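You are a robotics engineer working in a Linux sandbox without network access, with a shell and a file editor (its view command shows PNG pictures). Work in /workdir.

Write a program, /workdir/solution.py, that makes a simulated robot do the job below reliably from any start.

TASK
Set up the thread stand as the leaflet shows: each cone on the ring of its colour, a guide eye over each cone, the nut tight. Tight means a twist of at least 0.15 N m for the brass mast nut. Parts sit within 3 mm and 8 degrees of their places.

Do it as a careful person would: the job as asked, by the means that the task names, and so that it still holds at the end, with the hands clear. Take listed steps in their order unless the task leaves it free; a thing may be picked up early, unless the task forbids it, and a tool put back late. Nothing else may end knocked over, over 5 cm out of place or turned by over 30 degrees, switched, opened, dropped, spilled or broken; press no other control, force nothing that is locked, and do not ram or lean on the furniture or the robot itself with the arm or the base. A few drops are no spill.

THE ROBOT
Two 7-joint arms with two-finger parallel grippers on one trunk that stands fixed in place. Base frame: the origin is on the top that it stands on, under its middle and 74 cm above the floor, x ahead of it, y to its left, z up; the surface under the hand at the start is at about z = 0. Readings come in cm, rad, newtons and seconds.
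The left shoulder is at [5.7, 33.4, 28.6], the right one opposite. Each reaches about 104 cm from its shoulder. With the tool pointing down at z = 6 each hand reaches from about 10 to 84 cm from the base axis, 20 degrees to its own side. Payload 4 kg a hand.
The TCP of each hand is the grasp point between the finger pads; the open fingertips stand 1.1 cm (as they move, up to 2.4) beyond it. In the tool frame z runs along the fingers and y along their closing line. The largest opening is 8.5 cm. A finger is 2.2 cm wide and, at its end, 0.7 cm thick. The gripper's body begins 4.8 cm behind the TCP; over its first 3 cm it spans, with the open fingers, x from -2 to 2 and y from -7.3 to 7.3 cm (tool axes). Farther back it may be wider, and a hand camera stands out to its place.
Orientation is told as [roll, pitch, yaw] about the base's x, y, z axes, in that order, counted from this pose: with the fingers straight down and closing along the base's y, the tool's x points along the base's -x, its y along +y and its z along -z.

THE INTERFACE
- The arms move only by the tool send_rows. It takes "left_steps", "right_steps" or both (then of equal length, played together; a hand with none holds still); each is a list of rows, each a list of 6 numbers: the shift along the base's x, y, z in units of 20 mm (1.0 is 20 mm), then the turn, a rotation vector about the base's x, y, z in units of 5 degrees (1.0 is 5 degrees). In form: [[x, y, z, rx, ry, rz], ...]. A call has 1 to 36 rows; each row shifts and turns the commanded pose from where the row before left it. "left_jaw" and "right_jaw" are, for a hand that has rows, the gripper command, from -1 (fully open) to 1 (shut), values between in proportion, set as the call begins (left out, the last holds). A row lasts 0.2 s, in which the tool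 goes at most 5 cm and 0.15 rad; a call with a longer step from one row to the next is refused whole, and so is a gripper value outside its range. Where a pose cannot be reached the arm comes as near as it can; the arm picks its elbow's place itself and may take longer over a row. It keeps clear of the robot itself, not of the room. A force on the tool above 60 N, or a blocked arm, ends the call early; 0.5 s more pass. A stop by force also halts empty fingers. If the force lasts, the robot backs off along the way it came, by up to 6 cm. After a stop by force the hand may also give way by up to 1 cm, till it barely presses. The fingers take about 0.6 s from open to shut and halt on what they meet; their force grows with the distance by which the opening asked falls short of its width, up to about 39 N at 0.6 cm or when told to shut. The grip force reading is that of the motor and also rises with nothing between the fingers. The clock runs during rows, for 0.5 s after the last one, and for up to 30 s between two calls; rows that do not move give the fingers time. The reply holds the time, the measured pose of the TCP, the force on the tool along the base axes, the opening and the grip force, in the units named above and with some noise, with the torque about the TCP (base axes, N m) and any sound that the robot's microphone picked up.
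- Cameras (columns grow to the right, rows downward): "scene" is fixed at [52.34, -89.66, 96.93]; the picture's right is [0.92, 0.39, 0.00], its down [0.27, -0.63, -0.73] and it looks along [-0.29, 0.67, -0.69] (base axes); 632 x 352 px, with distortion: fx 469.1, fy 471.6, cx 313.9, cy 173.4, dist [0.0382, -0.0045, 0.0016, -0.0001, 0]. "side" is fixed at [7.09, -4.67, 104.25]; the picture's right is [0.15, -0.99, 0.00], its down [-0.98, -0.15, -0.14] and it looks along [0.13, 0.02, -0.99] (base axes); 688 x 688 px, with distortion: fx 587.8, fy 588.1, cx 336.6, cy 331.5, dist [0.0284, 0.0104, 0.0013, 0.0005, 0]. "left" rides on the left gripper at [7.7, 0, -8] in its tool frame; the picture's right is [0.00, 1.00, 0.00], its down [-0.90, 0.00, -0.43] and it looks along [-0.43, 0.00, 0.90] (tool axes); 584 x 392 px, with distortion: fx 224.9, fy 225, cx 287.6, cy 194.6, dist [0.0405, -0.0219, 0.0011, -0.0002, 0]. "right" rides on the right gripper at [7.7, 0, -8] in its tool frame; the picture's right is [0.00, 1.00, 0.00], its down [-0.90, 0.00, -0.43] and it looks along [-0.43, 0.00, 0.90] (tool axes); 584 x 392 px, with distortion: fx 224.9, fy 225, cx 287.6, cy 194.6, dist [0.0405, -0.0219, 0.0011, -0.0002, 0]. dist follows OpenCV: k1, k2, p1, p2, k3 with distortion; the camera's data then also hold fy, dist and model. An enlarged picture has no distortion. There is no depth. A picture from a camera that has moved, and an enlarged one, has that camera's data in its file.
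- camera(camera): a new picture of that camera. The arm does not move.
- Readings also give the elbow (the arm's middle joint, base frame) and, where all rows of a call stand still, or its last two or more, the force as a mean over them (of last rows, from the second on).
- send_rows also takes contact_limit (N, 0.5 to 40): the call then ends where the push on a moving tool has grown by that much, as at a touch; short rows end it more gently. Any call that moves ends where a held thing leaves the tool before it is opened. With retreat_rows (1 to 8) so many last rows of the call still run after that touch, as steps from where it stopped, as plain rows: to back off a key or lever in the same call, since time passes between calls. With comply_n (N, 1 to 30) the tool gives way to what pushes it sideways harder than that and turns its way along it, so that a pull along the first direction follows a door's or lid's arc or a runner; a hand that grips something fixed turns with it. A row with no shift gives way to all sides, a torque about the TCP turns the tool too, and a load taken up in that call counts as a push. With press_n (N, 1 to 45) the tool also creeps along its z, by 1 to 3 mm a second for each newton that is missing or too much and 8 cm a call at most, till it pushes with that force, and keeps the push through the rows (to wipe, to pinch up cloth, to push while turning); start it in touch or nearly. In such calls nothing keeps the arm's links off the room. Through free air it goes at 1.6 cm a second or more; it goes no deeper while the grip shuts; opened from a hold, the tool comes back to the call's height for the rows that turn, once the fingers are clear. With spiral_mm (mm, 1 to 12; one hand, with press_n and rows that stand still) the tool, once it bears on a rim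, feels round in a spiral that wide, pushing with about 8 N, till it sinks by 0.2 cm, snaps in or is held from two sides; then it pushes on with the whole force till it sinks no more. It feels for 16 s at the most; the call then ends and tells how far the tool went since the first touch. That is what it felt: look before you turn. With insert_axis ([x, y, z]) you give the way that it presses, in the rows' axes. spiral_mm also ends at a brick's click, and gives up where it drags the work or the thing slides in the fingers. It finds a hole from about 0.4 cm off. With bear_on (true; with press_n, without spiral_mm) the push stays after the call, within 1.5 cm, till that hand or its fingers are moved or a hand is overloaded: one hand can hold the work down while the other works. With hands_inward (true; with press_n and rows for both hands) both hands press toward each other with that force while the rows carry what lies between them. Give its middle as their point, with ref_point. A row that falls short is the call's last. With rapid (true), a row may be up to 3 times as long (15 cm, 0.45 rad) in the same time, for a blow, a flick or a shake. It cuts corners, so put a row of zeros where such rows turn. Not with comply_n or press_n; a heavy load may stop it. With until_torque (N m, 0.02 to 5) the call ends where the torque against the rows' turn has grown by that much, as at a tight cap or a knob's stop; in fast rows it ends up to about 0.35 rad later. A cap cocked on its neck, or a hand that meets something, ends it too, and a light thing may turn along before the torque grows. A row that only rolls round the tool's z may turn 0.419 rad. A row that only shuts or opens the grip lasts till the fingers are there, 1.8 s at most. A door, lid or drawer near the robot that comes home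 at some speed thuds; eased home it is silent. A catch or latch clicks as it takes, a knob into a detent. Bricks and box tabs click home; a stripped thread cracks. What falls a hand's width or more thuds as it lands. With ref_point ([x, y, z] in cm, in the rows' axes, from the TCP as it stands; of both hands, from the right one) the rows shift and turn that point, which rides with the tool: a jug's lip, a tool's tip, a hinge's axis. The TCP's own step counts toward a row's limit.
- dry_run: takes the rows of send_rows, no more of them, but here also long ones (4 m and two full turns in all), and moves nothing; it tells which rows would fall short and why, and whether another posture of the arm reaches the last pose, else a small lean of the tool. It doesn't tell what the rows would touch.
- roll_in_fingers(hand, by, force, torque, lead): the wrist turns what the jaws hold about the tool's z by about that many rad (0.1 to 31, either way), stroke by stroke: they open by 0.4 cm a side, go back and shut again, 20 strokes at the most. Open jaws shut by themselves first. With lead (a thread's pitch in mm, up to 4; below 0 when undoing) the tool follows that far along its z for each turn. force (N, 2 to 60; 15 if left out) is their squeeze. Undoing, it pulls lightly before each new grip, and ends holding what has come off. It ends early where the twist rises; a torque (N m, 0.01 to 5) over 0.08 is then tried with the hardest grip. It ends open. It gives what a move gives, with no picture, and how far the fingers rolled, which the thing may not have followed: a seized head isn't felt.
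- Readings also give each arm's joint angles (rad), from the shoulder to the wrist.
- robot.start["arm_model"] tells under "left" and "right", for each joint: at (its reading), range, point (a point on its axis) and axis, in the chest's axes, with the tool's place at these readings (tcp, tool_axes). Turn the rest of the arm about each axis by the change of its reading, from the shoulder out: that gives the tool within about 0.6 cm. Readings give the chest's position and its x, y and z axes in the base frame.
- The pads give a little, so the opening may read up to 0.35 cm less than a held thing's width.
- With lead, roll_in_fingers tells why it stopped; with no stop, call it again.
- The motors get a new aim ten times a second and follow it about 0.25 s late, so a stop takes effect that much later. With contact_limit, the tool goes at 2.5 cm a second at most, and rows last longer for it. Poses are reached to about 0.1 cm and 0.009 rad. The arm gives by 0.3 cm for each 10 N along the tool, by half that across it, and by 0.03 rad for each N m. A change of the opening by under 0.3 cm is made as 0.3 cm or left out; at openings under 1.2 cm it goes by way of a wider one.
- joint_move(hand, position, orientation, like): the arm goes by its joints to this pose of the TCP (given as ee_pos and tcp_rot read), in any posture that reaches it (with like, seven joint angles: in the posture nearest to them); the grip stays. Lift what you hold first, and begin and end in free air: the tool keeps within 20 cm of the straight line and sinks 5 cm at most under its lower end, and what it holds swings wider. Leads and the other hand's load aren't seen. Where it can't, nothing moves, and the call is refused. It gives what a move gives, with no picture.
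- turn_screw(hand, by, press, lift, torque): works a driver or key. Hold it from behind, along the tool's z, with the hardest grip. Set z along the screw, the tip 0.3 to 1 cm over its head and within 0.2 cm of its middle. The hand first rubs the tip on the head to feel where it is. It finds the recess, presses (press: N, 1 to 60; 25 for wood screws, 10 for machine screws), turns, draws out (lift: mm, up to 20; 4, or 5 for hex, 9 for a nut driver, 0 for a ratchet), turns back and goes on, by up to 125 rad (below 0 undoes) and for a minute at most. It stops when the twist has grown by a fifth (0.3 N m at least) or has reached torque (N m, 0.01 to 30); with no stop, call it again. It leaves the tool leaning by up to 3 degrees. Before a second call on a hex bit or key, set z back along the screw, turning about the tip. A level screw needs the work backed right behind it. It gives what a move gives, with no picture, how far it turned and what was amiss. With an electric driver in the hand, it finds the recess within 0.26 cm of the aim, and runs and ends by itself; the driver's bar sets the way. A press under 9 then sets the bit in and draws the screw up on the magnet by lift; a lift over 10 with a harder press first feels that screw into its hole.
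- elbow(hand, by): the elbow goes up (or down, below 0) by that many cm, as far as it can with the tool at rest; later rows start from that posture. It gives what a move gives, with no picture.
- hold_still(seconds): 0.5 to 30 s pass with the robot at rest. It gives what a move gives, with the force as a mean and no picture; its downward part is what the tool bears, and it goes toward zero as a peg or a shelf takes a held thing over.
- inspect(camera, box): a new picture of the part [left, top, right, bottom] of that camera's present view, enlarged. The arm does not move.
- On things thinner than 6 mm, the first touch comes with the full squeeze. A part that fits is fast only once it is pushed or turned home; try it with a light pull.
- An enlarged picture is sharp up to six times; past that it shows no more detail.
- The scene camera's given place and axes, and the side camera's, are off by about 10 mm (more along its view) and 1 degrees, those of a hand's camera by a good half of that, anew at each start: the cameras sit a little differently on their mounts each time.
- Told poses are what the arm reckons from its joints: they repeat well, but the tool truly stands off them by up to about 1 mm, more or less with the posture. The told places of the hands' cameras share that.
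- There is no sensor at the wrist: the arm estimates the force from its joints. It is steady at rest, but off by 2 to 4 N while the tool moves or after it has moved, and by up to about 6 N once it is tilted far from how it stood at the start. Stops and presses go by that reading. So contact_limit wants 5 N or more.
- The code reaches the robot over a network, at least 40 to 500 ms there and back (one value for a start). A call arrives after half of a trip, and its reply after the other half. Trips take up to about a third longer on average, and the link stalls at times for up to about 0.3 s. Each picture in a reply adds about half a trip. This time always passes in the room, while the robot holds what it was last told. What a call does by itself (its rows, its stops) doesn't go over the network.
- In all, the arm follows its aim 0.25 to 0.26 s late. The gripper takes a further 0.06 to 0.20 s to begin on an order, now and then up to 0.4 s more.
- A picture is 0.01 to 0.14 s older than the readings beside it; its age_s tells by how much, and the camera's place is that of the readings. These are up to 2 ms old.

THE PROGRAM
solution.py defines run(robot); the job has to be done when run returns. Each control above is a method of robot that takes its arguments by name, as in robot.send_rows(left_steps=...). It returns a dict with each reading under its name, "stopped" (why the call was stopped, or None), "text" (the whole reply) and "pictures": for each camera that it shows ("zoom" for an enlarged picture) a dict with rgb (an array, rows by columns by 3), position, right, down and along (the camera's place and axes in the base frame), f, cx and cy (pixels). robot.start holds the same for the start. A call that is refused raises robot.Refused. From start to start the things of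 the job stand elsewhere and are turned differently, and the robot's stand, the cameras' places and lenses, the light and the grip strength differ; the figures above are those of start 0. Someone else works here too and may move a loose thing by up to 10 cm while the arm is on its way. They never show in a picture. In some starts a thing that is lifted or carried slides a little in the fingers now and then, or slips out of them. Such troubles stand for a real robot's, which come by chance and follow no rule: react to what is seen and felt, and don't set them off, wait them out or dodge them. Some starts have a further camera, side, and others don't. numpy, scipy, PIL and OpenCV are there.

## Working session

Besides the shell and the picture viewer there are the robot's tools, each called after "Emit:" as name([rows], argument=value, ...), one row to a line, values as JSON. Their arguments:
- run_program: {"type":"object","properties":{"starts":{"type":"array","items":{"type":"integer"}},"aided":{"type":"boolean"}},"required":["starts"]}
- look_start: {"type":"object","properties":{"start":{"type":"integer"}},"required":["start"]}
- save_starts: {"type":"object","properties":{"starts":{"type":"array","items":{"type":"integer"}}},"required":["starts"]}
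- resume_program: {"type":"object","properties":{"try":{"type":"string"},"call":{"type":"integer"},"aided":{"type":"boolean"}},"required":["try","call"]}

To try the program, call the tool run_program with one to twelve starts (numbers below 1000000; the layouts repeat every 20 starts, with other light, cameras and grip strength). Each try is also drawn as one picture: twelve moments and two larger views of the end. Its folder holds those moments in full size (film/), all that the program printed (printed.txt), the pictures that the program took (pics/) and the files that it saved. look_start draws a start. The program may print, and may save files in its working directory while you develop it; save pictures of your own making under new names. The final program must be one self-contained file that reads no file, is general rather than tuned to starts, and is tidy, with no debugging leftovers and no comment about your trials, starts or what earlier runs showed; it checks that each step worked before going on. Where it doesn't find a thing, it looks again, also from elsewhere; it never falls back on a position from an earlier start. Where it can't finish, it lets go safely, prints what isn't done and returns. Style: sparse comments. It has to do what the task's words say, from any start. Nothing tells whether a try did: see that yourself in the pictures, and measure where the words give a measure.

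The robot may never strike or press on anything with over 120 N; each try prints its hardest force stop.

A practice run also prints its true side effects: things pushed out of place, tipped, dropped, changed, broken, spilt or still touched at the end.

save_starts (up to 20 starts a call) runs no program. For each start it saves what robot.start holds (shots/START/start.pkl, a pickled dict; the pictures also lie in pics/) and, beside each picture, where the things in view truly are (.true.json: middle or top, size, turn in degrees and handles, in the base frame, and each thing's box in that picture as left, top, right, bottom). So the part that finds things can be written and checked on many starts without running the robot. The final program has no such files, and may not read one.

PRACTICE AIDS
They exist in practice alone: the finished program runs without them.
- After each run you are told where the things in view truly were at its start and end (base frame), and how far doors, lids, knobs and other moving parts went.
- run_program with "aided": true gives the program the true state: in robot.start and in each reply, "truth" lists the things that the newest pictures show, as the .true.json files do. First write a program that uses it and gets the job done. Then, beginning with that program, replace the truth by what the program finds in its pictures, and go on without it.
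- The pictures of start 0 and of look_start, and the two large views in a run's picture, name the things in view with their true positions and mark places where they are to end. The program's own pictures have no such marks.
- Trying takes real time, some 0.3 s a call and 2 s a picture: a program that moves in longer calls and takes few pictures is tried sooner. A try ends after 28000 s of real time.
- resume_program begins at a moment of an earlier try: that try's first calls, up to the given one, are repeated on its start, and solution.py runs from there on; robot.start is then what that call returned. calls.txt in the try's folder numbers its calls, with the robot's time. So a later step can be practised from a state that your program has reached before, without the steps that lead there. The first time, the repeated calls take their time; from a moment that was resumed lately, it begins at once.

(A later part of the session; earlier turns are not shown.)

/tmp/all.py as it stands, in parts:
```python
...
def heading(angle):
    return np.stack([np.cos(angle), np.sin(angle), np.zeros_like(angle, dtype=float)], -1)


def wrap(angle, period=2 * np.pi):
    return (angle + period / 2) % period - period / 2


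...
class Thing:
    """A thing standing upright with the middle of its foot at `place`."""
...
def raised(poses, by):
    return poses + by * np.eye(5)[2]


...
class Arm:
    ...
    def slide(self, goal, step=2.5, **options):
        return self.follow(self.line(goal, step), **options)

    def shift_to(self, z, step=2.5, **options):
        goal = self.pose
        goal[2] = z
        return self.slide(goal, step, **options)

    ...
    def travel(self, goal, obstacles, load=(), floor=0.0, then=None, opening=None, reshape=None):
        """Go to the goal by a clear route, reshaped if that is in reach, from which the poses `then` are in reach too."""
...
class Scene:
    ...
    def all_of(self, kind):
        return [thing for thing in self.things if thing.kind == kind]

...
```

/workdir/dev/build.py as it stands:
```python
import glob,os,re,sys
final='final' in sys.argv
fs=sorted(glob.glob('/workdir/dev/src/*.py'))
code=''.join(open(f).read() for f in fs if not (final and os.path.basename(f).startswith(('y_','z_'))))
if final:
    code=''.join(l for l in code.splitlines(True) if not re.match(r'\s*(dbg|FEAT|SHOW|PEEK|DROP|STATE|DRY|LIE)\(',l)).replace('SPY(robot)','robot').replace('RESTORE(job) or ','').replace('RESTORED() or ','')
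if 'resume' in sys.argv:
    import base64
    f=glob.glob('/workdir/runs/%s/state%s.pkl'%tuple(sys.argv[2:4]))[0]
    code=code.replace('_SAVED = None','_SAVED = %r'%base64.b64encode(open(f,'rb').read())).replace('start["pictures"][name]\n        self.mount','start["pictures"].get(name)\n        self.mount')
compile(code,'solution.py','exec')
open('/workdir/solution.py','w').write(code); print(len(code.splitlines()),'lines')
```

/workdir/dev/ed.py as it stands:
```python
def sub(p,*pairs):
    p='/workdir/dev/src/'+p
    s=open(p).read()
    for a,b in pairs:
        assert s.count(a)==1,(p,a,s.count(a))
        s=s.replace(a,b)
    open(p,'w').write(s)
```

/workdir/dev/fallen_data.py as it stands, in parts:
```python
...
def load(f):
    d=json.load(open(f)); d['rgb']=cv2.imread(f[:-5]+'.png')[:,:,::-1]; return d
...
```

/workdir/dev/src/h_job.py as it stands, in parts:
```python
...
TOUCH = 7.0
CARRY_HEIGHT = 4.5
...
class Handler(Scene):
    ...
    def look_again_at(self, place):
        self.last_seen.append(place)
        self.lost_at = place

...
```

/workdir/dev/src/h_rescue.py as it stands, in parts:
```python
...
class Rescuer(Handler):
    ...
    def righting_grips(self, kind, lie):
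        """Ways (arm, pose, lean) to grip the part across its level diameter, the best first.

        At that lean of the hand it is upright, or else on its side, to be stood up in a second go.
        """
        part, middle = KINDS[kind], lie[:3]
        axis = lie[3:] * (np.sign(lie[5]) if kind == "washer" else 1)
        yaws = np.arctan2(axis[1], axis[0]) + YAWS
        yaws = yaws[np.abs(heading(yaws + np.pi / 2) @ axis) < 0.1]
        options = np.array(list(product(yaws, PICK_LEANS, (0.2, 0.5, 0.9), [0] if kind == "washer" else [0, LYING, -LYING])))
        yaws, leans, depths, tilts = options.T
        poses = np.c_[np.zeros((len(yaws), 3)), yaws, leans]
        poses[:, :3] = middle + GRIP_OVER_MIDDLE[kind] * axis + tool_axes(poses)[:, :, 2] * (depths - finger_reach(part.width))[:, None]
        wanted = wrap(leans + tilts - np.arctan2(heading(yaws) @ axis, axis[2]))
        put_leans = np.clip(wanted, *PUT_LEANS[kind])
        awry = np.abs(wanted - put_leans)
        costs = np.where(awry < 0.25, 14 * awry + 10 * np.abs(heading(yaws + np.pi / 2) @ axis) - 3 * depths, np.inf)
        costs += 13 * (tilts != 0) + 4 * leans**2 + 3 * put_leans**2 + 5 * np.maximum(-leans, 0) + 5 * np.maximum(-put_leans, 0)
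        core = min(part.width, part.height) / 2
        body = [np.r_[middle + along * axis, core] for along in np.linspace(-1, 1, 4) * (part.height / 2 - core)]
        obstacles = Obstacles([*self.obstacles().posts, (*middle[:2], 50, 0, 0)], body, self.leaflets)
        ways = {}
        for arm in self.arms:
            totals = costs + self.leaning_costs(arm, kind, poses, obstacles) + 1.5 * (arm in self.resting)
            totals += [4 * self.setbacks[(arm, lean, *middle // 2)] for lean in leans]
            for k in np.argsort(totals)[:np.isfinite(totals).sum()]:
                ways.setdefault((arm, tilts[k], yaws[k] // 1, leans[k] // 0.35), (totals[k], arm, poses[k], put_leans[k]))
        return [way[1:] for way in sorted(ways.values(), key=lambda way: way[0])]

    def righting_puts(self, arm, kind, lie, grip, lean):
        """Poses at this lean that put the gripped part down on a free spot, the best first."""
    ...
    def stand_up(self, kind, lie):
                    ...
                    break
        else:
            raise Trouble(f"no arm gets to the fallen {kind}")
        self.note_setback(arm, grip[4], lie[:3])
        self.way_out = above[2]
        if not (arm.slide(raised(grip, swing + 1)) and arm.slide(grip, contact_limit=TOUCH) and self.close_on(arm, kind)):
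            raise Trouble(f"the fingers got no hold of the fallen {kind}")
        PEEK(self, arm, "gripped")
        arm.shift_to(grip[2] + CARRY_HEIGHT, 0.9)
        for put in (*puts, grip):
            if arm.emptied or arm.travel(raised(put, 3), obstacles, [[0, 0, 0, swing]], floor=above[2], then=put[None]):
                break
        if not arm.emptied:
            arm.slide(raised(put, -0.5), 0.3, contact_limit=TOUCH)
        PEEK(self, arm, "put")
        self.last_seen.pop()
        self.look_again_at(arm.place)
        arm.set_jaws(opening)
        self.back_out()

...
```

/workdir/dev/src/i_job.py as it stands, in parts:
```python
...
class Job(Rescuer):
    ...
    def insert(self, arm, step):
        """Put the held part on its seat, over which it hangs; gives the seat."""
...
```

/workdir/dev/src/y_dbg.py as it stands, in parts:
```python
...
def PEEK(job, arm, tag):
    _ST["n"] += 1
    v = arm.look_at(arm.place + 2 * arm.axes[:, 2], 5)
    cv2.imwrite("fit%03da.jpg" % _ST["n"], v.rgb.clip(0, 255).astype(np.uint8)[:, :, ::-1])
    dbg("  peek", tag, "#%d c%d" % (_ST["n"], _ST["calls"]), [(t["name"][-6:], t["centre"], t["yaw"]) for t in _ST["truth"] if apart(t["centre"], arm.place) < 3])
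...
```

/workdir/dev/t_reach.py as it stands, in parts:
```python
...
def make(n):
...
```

```bash
cd /workdir; grep -A14 "^EXC" runs/025_start346/dbg.txt | cut -c1-160 | head -18;  grep -A14 "^EXC" runs/025_start347/dbg.txt | cut -c1-160 | head -16; grep -A22 "righting left \[9.58" runs/025_start344/dbg.txt | sed 's/miss \[[^]]*\] \[[^]]*\] F \[[^]]*\]//' | cut -c1-200; grep -A16 "righting left \[32.04\|righting left \[31.35,51.83" runs/025_start346/dbg.txt | sed 's/miss \[[^]]*\] \[[^]]*\] F \[[^]]*\]//' | cut -c1-200;  grep -A16 "righting right \[22.2,-6.83" runs/025_start347/dbg.txt | sed 's/miss \[[^]]*\] \[[^]]*\] F \[[^]]*\]//' | cut -c1-200
```

```text
EXC     ~~~~~^^^^^^^^^^^^^^^^^^^^^^^
  File "solution.py", line 2094, in _drop
    job.carry(arm, spot, 7 if where == "table" else rng.uniform(1, 4))
    ~~~~~~~~~^^^^^^^^^^^^^^^^^^^^^^^^^^^^^^^^^^^^^^^^^^^^^^^^^^^^^^^^^
  File "solution.py", line 1488, in carry
    self.check_hold(arm)
    ~~~~~~~~~~~~~~~^^^^^
  File "solution.py", line 1420, in check_hold
    self.lose(thing, "slipped out of the fingers")
    ~~~~~~~~~^^^^^^^^^^^^^^^^^^^^^^^^^^^^^^^^^^^^^
  File "solution.py", line 1339, in lose
    raise Trouble(f"the {thing.kind} {how}")
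<run_path>.Trouble: the cone slipped out of the fingers

    move left [33.68,64.54,21.65,-1.83,-0.] miss [-0.06,0.02,0.09] [-0.39,-3.,-0.] F [1.6,-0.5,-0.7] sag 3 E [7.,53.,65.] j [0.45,1.15] o 6.49  
EXC Traceback (most recent call last):
  File "solution.py", line 2114, in run
    thing, at = _drop(job, rng, kind, where)
                ~~~~~^^^^^^^^^^^^^^^^^^^^^^^
  File "solution.py", line 2093, in _drop
    arm = job.pick(thing, ways)
  File "solution.py", line 1379, in pick
    self.lose(thing)
    ~~~~~~~~~^^^^^^^
  File "solution.py", line 1339, in lose
    raise Trouble(f"the {thing.kind} {how}")
<run_path>.Trouble: the holder is not where it was

    move left [20.32,-35.28,17.23,0.92,0.26] miss [0.03,0.03,-0.05] [-1.3,-1.44,1.62] F [-2.4,0.2,-0.6] sag 1 E [22.,2.,52.] j [0.24,1.22] o 5.13  
pick cone [43.72,-0.9,0.] left [0.,150.] cost 0.2
  righting left [9.58,-23.75,2.85] [32.1,45.,45.9] 7
    move left [25.21,-16.98,20.66,1.16,0.69]  sag 0 E [22.,22.,66.] j [-0.83,0.64] o 5.12  
    move left [9.58,-23.75,17.7,0.56,0.79]  sag 1 E [25.,12.,60.] j [-0.69,0.83] o 5.12  
    dry left (row 11: the arm would meet the robot's body; short by 0.3 cm and 0.087 rad; another posture of the arm reaches the last
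    dry left (row 12: the arm would meet the robot's body; short by 0.3 cm and 0.087 rad; another posture of the arm reaches the last
    dry left (row 13: the arm would meet the robot's body; short by 0.4 cm and 0.105 rad; another posture of the arm reaches the last
    dry left (row 12: joint 6 at its end (1 is at the shoulder); short by 0.7 cm and 0.122 rad; another posture of the arm reaches th
    move left [9.58,-23.75,8.05,0.56,0.79]  sag 2 E [29.,8.,54.] j [-0.73,0.66] o 5.12  
    move left [9.58,-23.75,2.85,0.56,0.79]  sag 2 E [31.,7.,50.] j [-0.73,0.57] o 5.12  
    move left [9.57,-23.75,2.87,0.56,0.79]  sag 2 E [31.,7.,50.] j [-0.73,0.57] o 3.56  
  gripped 3.56 39.4
  peek gripped #57 c242 [('holder', [8.8, -24.1, 1.7], -61.0)]
    move left [9.57,-23.74,7.35,0.56,0.79]  sag 2 E [29.,8.,53.] j [-0.73,0.64] o 3.56  
    move left [9.58,-23.75,2.35,0.56,0.79]  sag 2 E [31.,7.,50.] j [-0.73,0.57] o 3.56 stopped in row 17 (left hand): the force on the tool changed by as much as was asked; the commanded pose now lies
  peek put #58 c245 [('holder', [8.8, -24.1, 1.7], -61.0)]
    move left [9.58,-23.75,2.91,0.56,0.79]  sag 2 E [31.,7.,50.] j [-0.73,0.57] o 5.12  
    move left [9.57,-23.74,17.7,0.56,0.79]  sag 1 E [25.,12.,60.] j [-0.68,0.82] o 5.12  
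TROUBLE the holder had fallen
    move left [32.32,53.95,39.04,2.73,0.1]  sag 0 E [7.,34.,71.] j [-0.1,1.51] o 5.12  
    move left [23.17,58.11,42.,3.03,0.]  sag 0 E [4.,33.,71.] j [0.02,1.64] o 5.12  
    move right [9.66,-23.44,36.,-1.96,0.]  sag 0 E [-6.,-51.,65.] j [-0.04,1.64] o 6.45  
    move right [25.35,-9.82,28.,-1.96,0.]  sag 0 E [7.,-33.,71.] j [-0.01,1.19] o 6.45  
  fit holder  [30.64,-8.9,3.01] yaw -0.076 match 0.24 #59 c262 true-err [4.74, 21.7, 3.01]
  righting left [31.35,51.83,2.55] [245.22,5.,25.44] 8
    move left [31.35,51.83,16.4,4.28,0.09]  sag 2 E [7.,48.,68.] j [0.55,0.8] o 7.04  
    move left [31.35,51.83,6.45,-2.,0.09]  sag 2 E [15.,53.,64.] j [0.96,0.5] o 7.04  
    move left [31.35,51.83,2.55,-2.,0.09]  sag 1 E [20.,54.,63.] j [1.19,0.36] o 7.04  
    move left [31.35,51.82,2.54,-2.,0.09]  sag 1 E [19.,54.,63.] j [1.19,0.36] o 4.99  
  gripped 4.99 4.4
  peek gripped #97 c687 [('washer', [31.4, 51.9, 1.4], -113.0)]
    move left [31.35,51.81,7.05,-2.,0.09]  sag 2 E [14.,53.,65.] j [0.92,0.51] o 4.84 stopped in row 5 (left hand): the held thing left the tool; the commanded pose is now the measured one 
  peek put #98 c689 [('washer', [31.3, 51.7, 1.4], -92.0)]
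    move left [31.27,51.77,7.04,-2.,0.09]  sag 2 E [14.,53.,65.] j [0.92,0.51] o 7.04  
    move left [31.27,51.77,16.4,-2.,0.09]  sag 2 E [7.,47.,68.] j [0.54,0.79] o 7.04  
TROUBLE the washer had fallen
    move left [30.98,51.13,28.,4.28,0.]  sag 1 E [3.,40.,70.] j [0.22,1.21] o 7.04  
    move left [26.04,42.14,28.,4.28,0.]  sag 2 E [8.,18.,68.] j [-0.3,1.29] o 7.04  
  fit washer  [23.96,47.33,1.92] yaw -0.130 match 0.14 #99 c703 true-err [-7.34, -4.37, 0.92]
  fit washer  [22.92,38.15,1.7] yaw -0.130 match 0.18 #100 c704 true-err [-8.78, -3.95, 0.3]
  candidate [31.35,51.84,1.39,0.06,0.08,0.99] 0.83
  righting right [22.2,-6.83,4.83] [22.88,-5.,43.69] 5
    move right [22.2,-6.83,16.4,0.4,-0.09]  sag 1 E [17.,-30.,69.] j [0.42,0.75] o 7.0  
    move right [22.2,-6.83,8.73,0.4,-0.09]  sag 1 E [22.,-24.,66.] j [0.74,0.51] o 7.0  
    move right [22.2,-6.83,4.83,0.4,-0.09]  sag 1 E [23.,-19.,65.] j [0.94,0.37] o 7.0  
    move right [22.2,-6.82,4.82,0.4,-0.09]  sag 1 E [23.,-19.,65.] j [0.94,0.37] o 4.99 stopped in row 3 (right hand): the held thing left the tool; the commanded pose is now the measured one 
    move right [22.21,-6.81,4.79,0.4,-0.09]  sag 1 E [23.,-19.,65.] j [0.94,0.37] o 5.13 stopped in row 3 (right hand): the held thing left the tool; the commanded pose is now the measured one 
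  gripped 5.13 7.9
  peek gripped #54 c281 [('washer', [22.4, -6.8, 3.6], 8.0)]
    move right [22.21,-6.81,9.33,0.4,-0.09]  sag 1 E [22.,-25.,67.] j [0.72,0.53] o 4.95  
TRUTH new place felt washer [22.3,-6.8,8.1] tilt 47 yaw 8.0 c283
  peek put #55 c283 [('washer', [22.3, -6.8, 8.1], 8.0)]
    move right [22.2,-6.81,9.33,0.4,-0.09]  sag 1 E [22.,-25.,67.] j [0.72,0.53] o 7.0  
    move right [22.2,-6.8,16.4,0.4,-0.09]  sag 1 E [17.,-30.,69.] j [0.44,0.76] o 7.0  
TROUBLE the washer had fallen
    move right [22.82,-6.52,28.,0.4,0.]  sag 0 E [11.,-34.,70.] j [0.13,1.2] o 7.0  
    move right [27.88,-10.,28.,0.4,0.]  sag 0 E [12.,-34.,70.] j [0.13,1.2] o 7.0  
  fit washer  [24.6,-5.21,1.7] yaw 0.025 match 0.19 #56 c297 true-err [2.3, 1.39, -1.5]
```

```bash
cd /workdir/dev; python3 - <<'E'
from ed import sub
sub('h_rescue.py',
('''        At that lean of the hand it is upright, or else on its side, to be stood up in a second go.
''','''        At that lean of the hand it is upright, or else on its side, to be stood up in a second go. A holder in a
        corner may also be taken by its ends.
'''),
('''        yaws = yaws[np.abs(heading(yaws + np.pi / 2) @ axis) < 0.1]
''','''        askew = np.abs(heading(yaws + np.pi / 2) @ axis)
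        yaws = yaws[(askew < 0.1) | (askew > 0.97) & (kind == "holder")]
'''),
('''        wanted = wrap(leans + tilts - np.arctan2(heading(yaws) @ axis, axis[2]))
''','''        askew = np.abs(heading(yaws + np.pi / 2) @ axis)
        wanted = np.where(askew > 0.5, 0, wrap(leans + tilts - np.arctan2(heading(yaws) @ axis, axis[2])))
'''),
('14 * awry + 10 * np.abs(heading(yaws + np.pi / 2) @ axis) - 3 * depths','14 * awry + 18 * askew - 3 * depths'),
('''        arm.shift_to(grip[2] + CARRY_HEIGHT, 0.9)
        for put in (*puts, grip):
            if arm.emptied or arm.travel(raised(put, 3), obstacles, [[0, 0, 0, swing]], floor=above[2], then=put[None]):
                break
        if not arm.emptied:
            arm.slide(raised(put, -0.5), 0.3, contact_limit=TOUCH)
        PEEK(self, arm, "put")
        self.last_seen.pop()
        self.look_again_at(arm.place)
''','''        arm.shift_to(above[2], 1.2)
        for put in (*puts, grip):
            if arm.travel(raised(put, 3), obstacles, [[0, 0, 0, swing]], floor=above[2], then=put[None]):
                arm.slide(raised(put, -0.5), 0.3, contact_limit=TOUCH)
                break
        PEEK(self, arm, "put")
        self.look_again_at(arm.place)
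'''))
E
cat > t_right.py <<'E'
import sys; sys.path.insert(0,'/workdir/dev')
from t_reach import *
for f in sys.argv[1:]:
    e=pickle.load(open(glob.glob('/workdir/runs/'+f)[0],'rb')); n=int(f.split('/')[0][-3:])%20
    job=make(n); job.things=[Thing(**t) for t in e['things']]; job.leaflets=e['leaflets']; job.base=job.all_of('base')[0]
    print(f,e['lie'])
    for arm,grip,lean in job.righting_grips(e['kind'],e['lie'])[:6]: print('   ',arm.name,grip[:3],np.degrees([*grip[3:],lean]),len(job.righting_puts(arm,e['kind'],e['lie'],grip,lean)))
E
python3 t_right.py 023_start340/lie049.pkl 025_start345/lie050.pkl 025_start347/lie093.pkl 025_start344/lie056.pkl
```

```text
023_start340/lie049.pkl [  6.95 -24.45   1.94   0.99  -0.08  -0.11]
    left [  7.36 -23.48   2.93] [78.04 45.    0.  ] 9
    right [  7.32 -23.66   3.09] [258.04 -35.     0.  ] 9
    left [  7.36 -23.48   2.93] [78.04 45.    0.  ] 9
    left [  7.36 -23.48   2.93] [78.04 45.    0.  ] 9
    right [  7.32 -23.66   3.09] [258.04 -35.     0.  ] 9
    right [  7.32 -23.66   3.09] [258.04 -35.     0.  ] 9
025_start345/lie050.pkl [ 3.6  -6.13  1.76 -0.99 -0.03 -0.15]
025_start347/lie093.pkl [ 10.05 -25.37   1.99  -0.97   0.18  -0.15]
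    right [ 11.33 -25.61   3.01] [349.34  55.    57.84] 4
    left [ 10.17 -24.38   2.97] [431.84  45.     0.  ] 9
    right [ 10.11 -24.56   3.13] [251.84 -35.     0.  ] 9
    left [ 11.33 -25.61   3.01] [349.34  55.    57.84] 6
    left [ 10.17 -24.38   2.97] [431.84  45.     0.  ] 9
    left [ 10.17 -24.38   2.97] [431.84  45.     0.  ] 9
025_start344/lie056.pkl [  8.89 -24.18   1.86  -0.84  -0.53  -0.11]
    left [  9.58 -23.75   2.85] [32.1 45.  45.9] 7
    left [  9.24 -23.97   3.13] [-147.9  -25.   -25.9] 6
    right [  9.58 -23.75   2.85] [32.1 45.  45.9] 6
    left [  8.47 -23.74   3.13] [-65.4 -25.    0. ] 9
    right [  9.42 -23.85   3.01] [-147.9   -35.    -34.38] 6
    left [  8.2  -23.66   3.01] [-50.4 -35.    0. ] 9
```

```bash
cd /workdir/dev; python3 - <<'E'
from ed import sub
sub('h_rescue.py',
('costs = np.where(awry < 0.25, 14','costs = np.where((awry < 0.25) & ((askew < 0.5) | (tilts == 0)), 14'))
E
cp src/z_exp.py z_exp_rescue.py; rm src/z_exp.py; python3 build.py; rm -rf src_v6; cp -r src src_v6
```

```text
2078 lines
```

Emit:
run_program(starts=[350,351,352,353,354,355,356,357,358,359,360,361])

```text
start 350: the program ran to its end; ended at 609 s after 438 calls; force stops 0; side effects: none; picture: runs/026_start350/film.png
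truly, at the start (base frame, cm): thread stand base middle [20.2, -6.0, 2.7], turned 10.0 degrees; felt washer middle [32.0, 15.3, 0.4], turned -41.0 degrees; cone holder middle [36.8, -27.0, 1.7], turned 100.0 degrees; felt washer middle [35.0, 28.1, 0.4], turned -24.0 degrees; cone holder middle [23.8, -30.1, 1.7], turned -9.0 degrees; felt washer middle [11.5, 10.3, 0.4], turned -97.0 degrees; cone holder middle [17.3, -26.7, 1.7], turned 93.0 degrees; blue thread cone middle [40.9, 18.5, 5.0], turned 93.0 degrees; red thread cone middle [38.2, -11.6, 5.0], turned 48.0 degrees; yellow thread cone middle [47.8, 8.1, 5.0], turned -97.0 degrees; stand mast middle [47.6, -9.5, 10.1], turned -101.0 degrees; thread guide middle [33.2, -42.6, 0.8], turned -72.0 degrees; brass mast nut middle [46.1, -0.2, 0.7], turned 61.0 degrees; green thread cone middle [48.0, -27.0, 5.0], turned 90.0 degrees; mast block middle [47.6, -9.5, 1.8], turned -101.0 degrees; leaflet middle [63.2, -3.5, 13.3], turned -90.0 degrees
truly, at the end (base frame, cm): thread stand base middle [20.2, -6.0, 2.7], turned 10.0 degrees; felt washer middle [19.3, -0.6, 1.8], turned -30.0 degrees; cone holder middle [19.2, -0.7, 3.9], turned 95.0 degrees; felt washer middle [16.2, -9.6, 1.8], turned -74.0 degrees; cone holder middle [25.3, -7.8, 3.9], turned 2.0 degrees; felt washer middle [25.3, -7.8, 1.8], turned -123.0 degrees; cone holder middle [16.1, -9.5, 3.9], turned 103.0 degrees; blue thread cone middle [19.2, -0.8, 7.2], turned 51.0 degrees; red thread cone middle [16.1, -9.5, 7.2], turned 28.0 degrees; yellow thread cone middle [25.3, -7.8, 7.2], turned -136.0 degrees; stand mast middle [25.2, -2.2, 2.0], turned -137.0 degrees; thread guide middle [33.2, -42.6, 0.8], turned -72.0 degrees;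 brass mast nut middle [46.1, -0.2, 0.7], turned 61.0 degrees; chest section middle [27.8, -59.5, 1.2], turned -79.0 degrees; form plate middle [26.5, -72.5, 1.3], turned -84.0 degrees; hip section middle [37.7, -59.6, 1.2], turned -102.0 degrees
Trying again: the mast slipped out of the fingers.
Trying again: the mast is not where it was.
Trying again: the mast is not where it was.
Trying again: the mast is not where it was.
Trying again: the mast is not where it was.
Trying again: the mast is not where it was.
Trying again: the mast is not where it was.
Trying again: the mast is not where it was.
Trying again: the mast is not where it was.
Trying again: the mast is not where it was.
Giving up: too many attempts failed.
Not done: fitting the mast, fitting the guide, fitting the nut, tightening the nut, setting the guide's eyes over the cones.

start 351: the program ran to its end; ended at 848 s after 422 calls; force stops 0; side effects: none; picture: runs/026_start351/film.png
truly, at the start (base frame, cm): thread stand base middle [31.2, 6.0, 2.7], turned 5.0 degrees; felt washer middle [37.7, 31.8, 0.4], turned -174.0 degrees; cone holder middle [10.4, -19.4, 1.7], turned 9.0 degrees; felt washer middle [14.4, 23.1, 0.4], turned -2.0 degrees; cone holder middle [29.9, -8.8, 1.7], turned 155.0 degrees; felt washer middle [28.0, 22.3, 0.4], turned 96.0 degrees; cone holder middle [17.3, -1.0, 1.7], turned -177.0 degrees; blue thread cone middle [19.1, 33.7, 5.0], turned 94.0 degrees; red thread cone middle [32.0, -16.5, 5.0], turned -21.0 degrees; yellow thread cone middle [44.8, 22.2, 5.0], turned 113.0 degrees; stand mast middle [46.5, 6.7, 10.1], turned -96.0 degrees; thread guide middle [20.4, -29.2, 0.8], turned -177.0 degrees; brass mast nut middle [20.5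, -19.5, 0.7], turned -179.0 degrees; green thread cone middle [48.0, -17.0, 5.0], turned 90.0 degrees; mast block middle [46.5, 6.7, 1.8], turned -96.0 degrees; leaflet middle [62.5, 1.6, 13.3], turned -91.0 degrees
truly, at the end (base frame, cm): thread stand base middle [31.2, 6.0, 2.7], turned 5.0 degrees; felt washer middle [30.7, 11.3, 1.8], turned -177.0 degrees; cone holder middle [26.8, 2.8, 3.9], turned 44.0 degrees; felt washer middle [26.8, 2.9, 1.8], turned 22.0 degrees; cone holder middle [30.7, 11.4, 3.9], turned 167.0 degrees; felt washer middle [36.1, 3.7, 1.8], turned 72.0 degrees; cone holder middle [36.1, 3.7, 3.9], turned 144.0 degrees; blue thread cone middle [30.7, 11.3, 7.2], turned 78.0 degrees; red thread cone middle [26.8, 2.9, 7.2], turned -13.0 degrees; yellow thread cone middle [36.1, 3.7, 7.2], turned 89.0 degrees; stand mast middle [31.2, 6.0, 10.7], turned -55.0 degrees; thread guide middle [32.4, 5.4, 18.2], turned -116.0 degrees; brass mast nut middle [31.2, 6.0, 19.7], turned -161.0 degrees; form plate middle [26.5, -62.5, 1.3], turned -84.0 degrees; chest section middle [27.8, -49.5, 1.2], turned -79.0 degrees; belly section middle [36.1, -62.0, 1.2], turned -95.0 degrees
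Trying again: the cone slipped out of the fingers.
The thread stand is set up.

start 352: the program ran to its end; ended at 830 s after 486 calls; force stops 0; side effects: none; picture: runs/026_start352/film.png
truly, at the start (base frame, cm): thread stand base middle [30.5, -5.0, 2.7], turned -90.0 degrees; felt washer middle [44.1, 14.8, 0.4], turned 111.0 degrees; cone holder middle [20.2, -35.3, 1.7], turned 119.0 degrees; felt washer middle [9.7, 20.3, 0.4], turned -78.0 degrees; cone holder middle [26.4, -20.0, 1.7], turned -87.0 degrees; felt washer middle [24.8, 12.7, 0.4], turned -163.0 degrees; cone holder middle [15.1, -21.3, 1.7], turned 24.0 degrees; blue thread cone middle [34.2, 13.7, 5.0], turned 6.0 degrees; red thread cone middle [47.5, -16.2, 5.0], turned 87.0 degrees; yellow thread cone middle [56.6, 17.7, 5.0], turned -100.0 degrees; stand mast middle [45.8, -7.1, 10.1], turned -72.0 degrees; thread guide middle [34.8, -33.0, 0.8], turned -85.0 degrees; brass mast nut middle [41.4, -19.7, 0.7], turned -8.0 degrees; green thread cone middle [48.0, -27.0, 5.0], turned 90.0 degrees; leaflet middle [64.0, -9.2, 13.3], turned -89.0 degrees; mast block middle [45.8, -7.1, 1.8], turned -72.0 degrees
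truly, at the end (base frame, cm): thread stand base middle [30.5, -5.0, 2.7], turned -90.0 degrees; felt washer middle [36.0, -5.0, 1.8], turned 97.0 degrees; cone holder middle [27.8, -9.7, 3.9], turned 134.0 degrees; felt washer middle [27.8, -9.6, 1.8], turned -8.0 degrees; cone holder middle [35.9, -5.0, 3.9], turned -102.0 degrees; felt washer middle [27.9, -0.3, 1.8], turned -180.0 degrees; cone holder middle [27.9, -0.3, 3.9], turned 2.0 degrees; blue thread cone middle [35.9, -5.0, 7.2], turned -9.0 degrees; red thread cone middle [27.9, -0.2, 7.2], turned 79.0 degrees; yellow thread cone middle [27.8, -9.7, 7.2], turned -150.0 degrees; stand mast middle [30.5, -5.0, 10.7], turned -90.0 degrees; thread guide middle [29.8, -3.8, 18.2], turned 29.0 degrees; brass mast nut middle [30.5, -5.0, 19.7], turned 0.0 degrees; chest section middle [27.8, -59.5, 1.2], turned -79.0 degrees; form plate middle [26.5, -72.5, 1.3], turned -84.0 degrees; hip section middle [37.8, -59.5, 1.2], turned -102.0 degrees
Trying again: the washer slipped out of the fingers.
Trying again: the washer does not sit right in the fingers.
Trying again: the cone slipped out of the fingers.
The thread stand is set up.

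start 353: the program ran to its end; ended at 919 s after 459 calls; force stops 0; side effects: none; picture: runs/026_start353/film.png
truly, at the start (base frame, cm): thread stand base middle [17.8, 8.8, 2.7], turned -90.0 degrees; felt washer middle [16.1, 34.2, 0.4], turned 67.0 degrees; cone holder middle [9.5, -15.6, 1.7], turned -77.0 degrees; felt washer middle [18.6, 24.8, 0.4], turned -169.0 degrees; cone holder middle [0.8, -14.3, 1.7], turned 96.0 degrees; felt washer middle [30.4, 28.3, 0.4], turned -45.0 degrees; cone holder middle [35.4, -27.0, 1.7], turned 170.0 degrees; blue thread cone middle [38.5, 19.5, 5.0], turned 88.0 degrees; red thread cone middle [37.4, -2.3, 5.0], turned 11.0 degrees; yellow thread cone middle [32.8, 38.7, 5.0], turned 154.0 degrees; stand mast middle [36.7, 9.5, 10.1], turned -115.0 degrees; thread guide middle [22.8, -10.8, 0.8], turned -55.0 degrees; brass mast nut middle [20.0, -28.4, 0.7], turned 160.0 degrees; green thread cone middle [38.0, -12.0, 5.0], turned 90.0 degrees; leaflet middle [53.7, 6.1, 13.3], turned -91.0 degrees; mast block middle [36.7, 9.5, 1.8], turned -115.0 degrees
truly, at the end (base frame, cm): thread stand base middle [17.8, 8.8, 2.7], turned -90.0 degrees; felt washer middle [15.1, 4.2, 1.8], turned 151.0 degrees; cone holder middle [15.1, 4.1, 3.9], turned -24.0 degrees; felt washer middle [15.0, 13.5, 1.8], turned -94.0 degrees; cone holder middle [15.0, 13.5, 3.9], turned 171.0 degrees; felt washer middle [23.1, 8.8, 1.8], turned -14.0 degrees; cone holder middle [23.2, 8.8, 3.9], turned -145.0 degrees; blue thread cone middle [23.2, 8.8, 7.2], turned 57.0 degrees; red thread cone middle [15.0, 13.5, 7.2], turned 72.0 degrees; yellow thread cone middle [15.2, 4.0, 7.2], turned 64.0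 degrees; stand mast middle [17.8, 8.8, 10.7], turned -150.0 degrees; thread guide middle [19.1, 8.8, 18.2], turned -90.0 degrees; brass mast nut middle [17.8, 8.8, 19.7], turned 152.0 degrees; light switch rocker middle [63.5, 60.0, 45.3], turned to 7.0 degrees (shut -7.0, open 7.0); belly section middle [26.1, -57.0, 1.2], turned -95.0 degrees; form plate middle [16.5, -57.5, 1.3], turned -84.0 degrees
truly, parts that move: light switch rocker turns from -7 (shut) to 7 (open) degrees: 7 at the start, 7 to 7 on the way, 7 at the end
Trying again: the cone slipped out of the fingers.
Trying again: the mast does not go on.
The thread stand is set up.

start 354: the program ran to its end; ended at 733 s after 446 calls; force stops 0; side effects: none; picture: runs/026_start354/film.png
truly, at the start (base frame, cm): thread stand base middle [26.6, -11.3, 2.7], turned 88.0 degrees; felt washer middle [40.4, 13.2, 0.4], turned -149.0 degrees; cone holder middle [20.9, -26.2, 1.7], turned -14.0 degrees; felt washer middle [33.0, 4.4, 0.4], turned 157.0 degrees; cone holder middle [40.3, -46.2, 1.7], turned 15.0 degrees; felt washer middle [5.4, 10.0, 0.4], turned -102.0 degrees; cone holder middle [41.4, -19.3, 1.7], turned 100.0 degrees; blue thread cone middle [28.9, 13.6, 5.0], turned -126.0 degrees; red thread cone middle [32.8, -28.2, 5.0], turned -94.0 degrees; yellow thread cone middle [40.9, -2.4, 5.0], turned -90.0 degrees; stand mast middle [41.7, -11.3, 10.1], turned -103.0 degrees; thread guide middle [10.5, -45.1, 0.8], turned 91.0 degrees; brass mast nut middle [12.5, 2.8, 0.7], turned -85.0 degrees; green thread cone middle [43.0, -32.0, 5.0], turned 90.0 degrees; leaflet middle [57.7, -9.7, 13.3], turned -90.0 degrees; mast block middle [41.7, -11.3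, 1.8], turned -103.0 degrees
truly, at the end (base frame, cm): thread stand base middle [26.6, -11.3, 2.7], turned 88.0 degrees; felt washer middle [29.1, -16.0, 1.8], turned -166.0 degrees; cone holder middle [21.2, -11.2, 3.9], turned -1.0 degrees; felt washer middle [29.5, -6.7, 1.8], turned 162.0 degrees; cone holder middle [29.2, -16.0, 3.9], turned 73.0 degrees; felt washer middle [21.2, -11.1, 1.8], turned -127.0 degrees; cone holder middle [29.4, -6.7, 3.9], turned -171.0 degrees; blue thread cone middle [21.2, -11.1, 7.2], turned -159.0 degrees; red thread cone middle [29.2, -16.1, 7.2], turned -96.0 degrees; yellow thread cone middle [29.4, -6.7, 7.2], turned -114.0 degrees; stand mast middle [26.6, -11.3, 10.7], turned -92.0 degrees; thread guide middle [27.2, -12.5, 18.2], turned -152.0 degrees; brass mast nut middle [26.6, -11.3, 19.7], turned -131.0 degrees; chest section middle [22.8, -64.5, 1.2], turned -79.0 degrees; hip section middle [32.8, -64.5, 1.2], turned -102.0 degrees
truly, parts that move: light switch rocker turns from -7 (shut) to 7 (open) degrees: 7 at the start, 7 to 7 on the way, 7 at the end
Trying again: the washer is not where it was.
The thread stand is set up.

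start 355: the program ran to its end; ended at 825 s after 437 calls; force stops 0; side effects: none; picture: runs/026_start355/film.png
truly, at the start (base frame, cm): thread stand base middle [32.2, -2.6, 2.7], turned 5.0 degrees; felt washer middle [10.3, 17.3, 0.4], turned -131.0 degrees; cone holder middle [8.5, -15.4, 1.7], turned 43.0 degrees; felt washer middle [15.6, 31.8, 0.4], turned -56.0 degrees; cone holder middle [30.4, 15.3, 1.7], turned -119.0 degrees; felt washer middle [24.8, 27.4, 0.4], turned 81.0 degrees; cone holder middle [10.6, -22.5, 1.7], turned -32.0 degrees; blue thread cone middle [34.4, 40.8, 5.0], turned -41.0 degrees; red thread cone middle [31.4, -17.9, 5.0], turned 0.0 degrees; yellow thread cone middle [47.7, 27.4, 5.0], turned -179.0 degrees; stand mast middle [45.4, 13.9, 10.1], turned -122.0 degrees; thread guide middle [26.0, -30.5, 0.8], turned 76.0 degrees; brass mast nut middle [14.6, -1.2, 0.7], turned 59.0 degrees; green thread cone middle [48.0, -17.0, 5.0], turned 90.0 degrees; mast block middle [45.4, 13.9, 1.8], turned -122.0 degrees; leaflet middle [63.0, 0.9, 13.3], turned -88.0 degrees
truly, at the end (base frame, cm): thread stand base middle [32.2, -2.6, 2.7], turned 5.0 degrees; felt washer middle [31.7, 2.8, 1.8], turned 174.0 degrees; cone holder middle [31.7, 2.8, 3.9], turned 33.0 degrees; felt washer middle [27.8, -5.6, 1.8], turned -9.0 degrees; cone holder middle [37.1, -4.9, 3.9], turned -152.0 degrees; felt washer middle [37.0, -4.8, 1.8], turned 92.0 degrees; cone holder middle [27.7, -5.7, 3.9], turned -35.0 degrees; blue thread cone middle [31.8, 2.8, 7.2], turned -104.0 degrees; red thread cone middle [27.8, -5.7, 7.2], turned -11.0 degrees; yellow thread cone middle [37.0, -4.9, 7.2], turned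 141.0 degrees; stand mast middle [32.2, -2.6, 10.7], turned -116.0 degrees; thread guide middle [31.1, -3.4, 18.2], turned 124.0 degrees; brass mast nut middle [32.2, -2.6, 19.7], turned 63.0 degrees; form plate middle [26.5, -62.5, 1.3], turned -84.0 degrees; chest section middle [27.8, -49.5, 1.2], turned -79.0 degrees; belly section middle [36.1, -62.0, 1.2], turned -95.0 degrees
Trying again: the washer is not where it was.
Trying again: the washer is not where it was.
The thread stand is set up.

start 356: the program ran to its end; ended at 665 s after 389 calls; force stops 0; side effects: none; picture: runs/026_start356/film.png
truly, at the start (base frame, cm): thread stand base middle [26.2, 10.1, 2.7], turned -91.0 degrees; felt washer middle [6.2, 21.0, 0.4], turned -25.0 degrees; cone holder middle [19.2, -17.5, 1.7], turned -176.0 degrees; felt washer middle [29.6, 26.6, 0.4], turned 170.0 degrees; cone holder middle [10.6, 1.3, 1.7], turned -153.0 degrees; felt washer middle [16.1, 32.4, 0.4], turned 144.0 degrees; cone holder middle [30.5, -26.9, 1.7], turned 29.0 degrees; blue thread cone middle [33.1, 35.4, 5.0], turned -107.0 degrees; red thread cone middle [41.7, -0.9, 5.0], turned 135.0 degrees; yellow thread cone middle [41.2, 26.3, 5.0], turned -126.0 degrees; stand mast middle [42.1, 8.7, 10.1], turned -93.0 degrees; thread guide middle [33.2, -14.9, 0.8], turned -65.0 degrees; brass mast nut middle [22.1, -5.5, 0.7], turned 78.0 degrees; green thread cone middle [43.0, -12.0, 5.0], turned 90.0 degrees; leaflet middle [58.4, 10.0, 13.3], turned -90.0 degrees; mast block middle [42.1, 8.7, 1.8], turned -93.0 degrees
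truly, at the end (base frame, cm): thread stand base middle [26.2, 10.1, 2.7], turned -91.0 degrees; felt washer middle [23.7, 14.8, 1.8], turned -122.0 degrees; cone holder middle [23.6, 14.9, 3.9], turned -146.0 degrees; felt washer middle [31.6, 10.1, 1.8], turned -147.0 degrees; cone holder middle [23.5, 5.5, 3.9], turned -124.0 degrees; felt washer middle [23.5, 5.5, 1.8], turned 90.0 degrees; cone holder middle [31.6, 10.1, 3.9], turned 81.0 degrees; blue thread cone middle [31.6, 10.0, 7.2], turned -161.0 degrees; red thread cone middle [23.6, 14.9, 7.2], turned 135.0 degrees; yellow thread cone middle [23.5, 5.5, 7.2], turned 173.0 degrees; stand mast middle [26.3, 10.1, 10.7], turned -91.0 degrees; thread guide middle [27.6, 10.1, 18.2], turned -91.0 degrees; brass mast nut middle [26.3, 10.1, 19.7], turned 79.0 degrees; form plate middle [21.5, -57.5, 1.3], turned -84.0 degrees; belly section middle [31.1, -57.0, 1.2], turned -95.0 degrees; chest section middle [22.8, -44.5, 1.2], turned -79.0 degrees
The thread stand is set up.

start 357: the program ran to its end; ended at 782 s after 420 calls; force stops 0; side effects: none; picture: runs/026_start357/film.png
truly, at the start (base frame, cm): thread stand base middle [31.3, 9.6, 2.7], turned 89.0 degrees; felt washer middle [44.2, 31.0, 0.4], turned 89.0 degrees; cone holder middle [31.6, -9.4, 1.7], turned 6.0 degrees; felt washer middle [24.2, 39.1, 0.4], turned -175.0 degrees; cone holder middle [13.0, 5.9, 1.7], turned -129.0 degrees; felt washer middle [23.7, 24.5, 0.4], turned 10.0 degrees; cone holder middle [18.8, -33.1, 1.7], turned -97.0 degrees; blue thread cone middle [33.9, 25.0, 5.0], turned 133.0 degrees; red thread cone middle [38.9, -7.7, 5.0], turned 96.0 degrees; yellow thread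 cone middle [35.0, 35.9, 5.0], turned 152.0 degrees; stand mast middle [46.7, 10.0, 10.1], turned -70.0 degrees; thread guide middle [30.8, -24.2, 0.8], turned -73.0 degrees; brass mast nut middle [24.1, -13.9, 0.7], turned 8.0 degrees; green thread cone middle [48.0, -17.0, 5.0], turned 90.0 degrees; mast block middle [46.7, 10.0, 1.8], turned -70.0 degrees; leaflet middle [63.3, 1.4, 13.3], turned -92.0 degrees
truly, at the end (base frame, cm): thread stand base middle [31.3, 9.7, 2.7], turned 89.0 degrees; felt washer middle [33.9, 4.9, 1.8], turned 42.0 degrees; cone holder middle [34.1, 14.3, 3.9], turned 19.0 degrees; felt washer middle [25.9, 9.8, 1.8], turned 132.0 degrees; cone holder middle [33.9, 4.9, 3.9], turned -115.0 degrees; felt washer middle [34.1, 14.2, 1.8], turned -8.0 degrees; cone holder middle [25.8, 9.8, 3.9], turned -143.0 degrees; blue thread cone middle [25.8, 9.7, 7.2], turned 95.0 degrees; red thread cone middle [33.9, 4.9, 7.2], turned 102.0 degrees; yellow thread cone middle [34.0, 14.3, 7.2], turned 114.0 degrees; stand mast middle [31.3, 9.7, 10.7], turned -88.0 degrees; thread guide middle [32.0, 10.8, 18.2], turned -32.0 degrees; brass mast nut middle [31.3, 9.7, 19.7], turned 33.0 degrees; form plate middle [26.5, -62.5, 1.3], turned -84.0 degrees; chest section middle [27.8, -49.5, 1.2], turned -79.0 degrees; belly section middle [36.1, -62.0, 1.2], turned -95.0 degrees
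Trying again: the washer is not where it was.
The thread stand is set up.

start 358: the program ran to its end; ended at 780 s after 382 calls; force stops 0; side effects: none; picture: runs/026_start358/film.png
truly, at the start (base frame, cm): thread stand base middle [30.5, 5.0, 2.7], turned -90.0 degrees; felt washer middle [28.4, 40.1, 0.4], turned 163.0 degrees; cone holder middle [16.8, -4.1, 1.7], turned 13.0 degrees; felt washer middle [25.1, 20.3, 0.4], turned 160.0 degrees; cone holder middle [11.5, -19.8, 1.7], turned 164.0 degrees; felt washer middle [36.2, 24.1, 0.4], turned 33.0 degrees; cone holder middle [29.9, -27.2, 1.7], turned 67.0 degrees; blue thread cone middle [47.3, 32.3, 5.0], turned 50.0 degrees; red thread cone middle [46.6, -7.4, 5.0], turned 64.0 degrees; yellow thread cone middle [45.3, 17.4, 5.0], turned -17.0 degrees; stand mast middle [46.8, 8.9, 10.1], turned -88.0 degrees; thread guide middle [31.3, -13.2, 0.8], turned -59.0 degrees; brass mast nut middle [10.2, -5.4, 0.7], turned -76.0 degrees; green thread cone middle [48.0, -17.0, 5.0], turned 90.0 degrees; leaflet middle [63.5, 4.3, 13.3], turned -91.0 degrees; mast block middle [46.8, 8.9, 1.8], turned -88.0 degrees
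truly, at the end (base frame, cm): thread stand base middle [30.5, 5.0, 2.7], turned -90.0 degrees; felt washer middle [27.8, 0.3, 1.8], turned 149.0 degrees; cone holder middle [35.9, 5.0, 3.9], turned -24.0 degrees; felt washer middle [27.8, 9.7, 1.8], turned 153.0 degrees; cone holder middle [27.8, 0.4, 3.9], turned 172.0 degrees; felt washer middle [35.8, 5.0, 1.8], turned 42.0 degrees; cone holder middle [27.8, 9.7, 3.9], turned 90.0 degrees; blue thread cone middle [35.9, 5.0, 7.2], turned 4.0 degrees; red thread cone middle [27.8, 9.7, 7.2], turned 64.0 degrees; yellow thread cone middle [27.8, 0.3, 7.2], turned -100.0 degrees; stand mast middle [30.5, 5.0, 10.7], turned -90.0 degrees; thread guide middle [31.9, 5.0, 18.2], turned -91.0 degrees; brass mast nut middle [30.5, 5.0, 19.7], turned -50.0 degrees; form plate middle [26.5, -62.5, 1.3], turned -84.0 degrees; chest section middle [27.8, -49.5, 1.2], turned -79.0 degrees; belly section middle [36.1, -62.0, 1.2], turned -95.0 degrees
The thread stand is set up.

start 359: the program ran to its end; ended at 808 s after 509 calls; force stops 0; side effects: none; picture: runs/026_start359/film.png
truly, at the start (base frame, cm): thread stand base middle [33.3, -17.6, 2.7], turned -46.0 degrees; felt washer middle [18.8, -8.0, 0.4], turned 43.0 degrees; cone holder middle [41.5, -48.8, 1.7], turned -55.0 degrees; felt washer middle [1.3, -16.4, 0.4], turned -115.0 degrees; cone holder middle [48.6, -31.8, 1.7], turned 99.0 degrees; felt washer middle [14.9, 2.5, 0.4], turned 64.0 degrees; cone holder middle [53.0, -24.6, 1.7], turned -88.0 degrees; blue thread cone middle [30.7, 7.3, 5.0], turned -31.0 degrees; red thread cone middle [36.4, 1.2, 5.0], turned 44.0 degrees; yellow thread cone middle [20.5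, 19.7, 5.0], turned 21.0 degrees; stand mast middle [45.1, -6.8, 10.1], turned -30.0 degrees; thread guide middle [27.3, -42.9, 0.8], turned -56.0 degrees; brass mast nut middle [13.6, -24.6, 0.7], turned -134.0 degrees; leaflet middle [56.9, 3.9, 13.3], turned -44.0 degrees; mast block middle [45.1, -6.8, 1.8], turned -30.0 degrees; green thread cone middle [60.1, -20.5, 5.0], turned 135.0 degrees
truly, at the end (base frame, cm): thread stand base middle [33.3, -17.6, 2.7], turned -46.0 degrees; felt washer middle [37.3, -13.8, 1.8], turned 11.0 degrees; cone holder middle [37.2, -13.9, 3.9], turned 3.0 degrees; felt washer middle [34.5, -22.8, 1.8], turned 168.0 degrees; cone holder middle [34.5, -22.9, 3.9], turned 120.0 degrees; felt washer middle [28.1, -16.0, 1.8], turned 20.0 degrees; cone holder middle [28.2, -16.1, 3.9], turned -89.0 degrees; blue thread cone middle [37.2, -13.9, 7.2], turned -55.0 degrees; red thread cone middle [28.1, -16.0, 7.2], turned 13.0 degrees; yellow thread cone middle [34.6, -22.9, 7.2], turned 125.0 degrees; stand mast middle [33.3, -17.6, 10.7], turned -46.0 degrees; thread guide middle [32.0, -17.2, 18.2], turned 73.0 degrees; brass mast nut middle [33.3, -17.6, 19.7], turned -161.0 degrees; light switch rocker middle [27.2, 48.4, 45.3], turned to 7.0 degrees (shut -7.0, open 7.0)
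truly, parts that move: light switch rocker turns from -7 (shut) to 7 (open) degrees: 7 at the start, 7 to 7 on the way, 7 at the end
The thread stand is set up.

start 360: the program ran to its end; ended at 758 s after 387 calls; force stops 0; side effects: none; picture: runs/026_start360/film.png
truly, at the start (base frame, cm): thread stand base middle [26.5, 0.2, 2.7], turned -90.0 degrees; felt washer middle [10.2, 9.8, 0.4], turned 77.0 degrees; cone holder middle [23.0, -13.9, 1.7], turned 24.0 degrees; felt washer middle [24.8, 34.6, 0.4], turned 28.0 degrees; cone holder middle [11.6, -7.1, 1.7], turned -178.0 degrees; felt washer middle [0.6, 21.9, 0.4], turned 103.0 degrees; cone holder middle [22.3, -36.5, 1.7], turned 140.0 degrees; blue thread cone middle [38.4, 25.8, 5.0], turned -104.0 degrees; red thread cone middle [41.5, -12.5, 5.0], turned 90.0 degrees; yellow thread cone middle [38.8, 17.2, 5.0], turned 83.0 degrees; stand mast middle [41.4, -3.4, 10.1], turned -91.0 degrees; thread guide middle [33.5, -22.5, 0.8], turned -91.0 degrees; brass mast nut middle [26.9, 15.7, 0.7], turned 12.0 degrees; leaflet middle [58.3, -11.4, 13.3], turned -91.0 degrees; green thread cone middle [43.0, -22.0, 5.0], turned 90.0 degrees; mast block middle [41.4, -3.4, 1.8], turned -91.0 degrees
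truly, at the end (base frame, cm): thread stand base middle [26.5, 0.2, 2.7], turned -90.0 degrees; felt washer middle [31.9, 0.3, 1.8], turned 16.0 degrees; cone holder middle [23.8, 4.9, 3.9], turned 40.0 degrees; felt washer middle [23.7, 5.0, 1.8], turned 52.0 degrees; cone holder middle [31.9, 0.3, 3.9], turned -155.0 degrees; felt washer middle [23.8, -4.4, 1.8], turned -19.0 degrees; cone holder middle [23.8, -4.5, 3.9], turned 156.0 degrees; blue thread cone middle [31.9, 0.3, 7.2], turned -126.0 degrees; red thread cone middle [23.7, 4.8, 7.2], turned 83.0 degrees; yellow thread cone middle [23.8, -4.5, 7.2], turned 38.0 degrees; stand mast middle [26.5, 0.2, 10.7], turned -90.0 degrees; thread guide middle [27.9, 0.2, 18.2], turned -90.0 degrees; brass mast nut middle [26.5, 0.2, 19.7], turned -10.0 degrees; chest section middle [22.8, -54.5, 1.2], turned -79.0 degrees; form plate middle [21.5, -67.5, 1.3], turned -84.0 degrees; hip section middle [32.8, -54.5, 1.2], turned -102.0 degrees
The thread stand is set up.

start 361: the program ran to its end; ended at 633 s after 363 calls; force stops 0; side effects: none; picture: runs/026_start361/film.png
truly, at the start (base frame, cm): thread stand base middle [24.6, -7.2, 2.7], turned 178.0 degrees; felt washer middle [30.4, 33.2, 0.4], turned 25.0 degrees; cone holder middle [29.8, 9.7, 1.7], turned 60.0 degrees; felt washer middle [20.8, 14.0, 0.4], turned 162.0 degrees; cone holder middle [18.9, -33.7, 1.7], turned -75.0 degrees; felt washer middle [50.8, 23.0, 0.4], turned -42.0 degrees; cone holder middle [26.9, -28.7, 1.7], turned -154.0 degrees; blue thread cone middle [39.8, 20.4, 5.0], turned -73.0 degrees; red thread cone middle [47.2, -16.1, 5.0], turned -124.0 degrees; yellow thread cone middle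 [46.2, 4.3, 5.0], turned 50.0 degrees; stand mast middle [39.3, -5.4, 10.1], turned -93.0 degrees; thread guide middle [38.2, -29.9, 0.8], turned -65.0 degrees; brass mast nut middle [15.2, 6.5, 0.7], turned 64.0 degrees; mast block middle [39.3, -5.4, 1.8], turned -93.0 degrees; leaflet middle [63.8, -7.1, 13.3], turned -91.0 degrees; green thread cone middle [48.0, -27.0, 5.0], turned 90.0 degrees
truly, at the end (base frame, cm): thread stand base middle [24.6, -7.2, 2.7], turned 178.0 degrees; felt washer middle [24.4, -12.6, 1.8], turned -45.0 degrees; cone holder middle [29.4, -4.8, 3.9], turned 43.0 degrees; felt washer middle [29.4, -4.7, 1.8], turned 115.0 degrees; cone holder middle [24.5, -12.6, 3.9], turned -63.0 degrees; felt washer middle [20.1, -4.4, 1.8], turned -90.0 degrees; cone holder middle [20.0, -4.4, 3.9], turned -157.0 degrees; blue thread cone middle [24.4, -12.6, 7.2], turned -119.0 degrees; red thread cone middle [29.3, -4.7, 7.2], turned -133.0 degrees; yellow thread cone middle [20.0, -4.3, 7.2], turned 18.0 degrees; stand mast middle [24.6, -7.3, 10.7], turned -123.0 degrees; thread guide middle [25.8, -6.6, 18.2], turned -63.0 degrees; brass mast nut middle [24.6, -7.3, 19.7], turned 25.0 degrees; chest section middle [27.8, -59.5, 1.2], turned -79.0 degrees; form plate middle [26.5, -72.5, 1.3], turned -84.0 degrees; hip section middle [37.8, -59.5, 1.2], turned -102.0 degrees
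The thread stand is set up.
```

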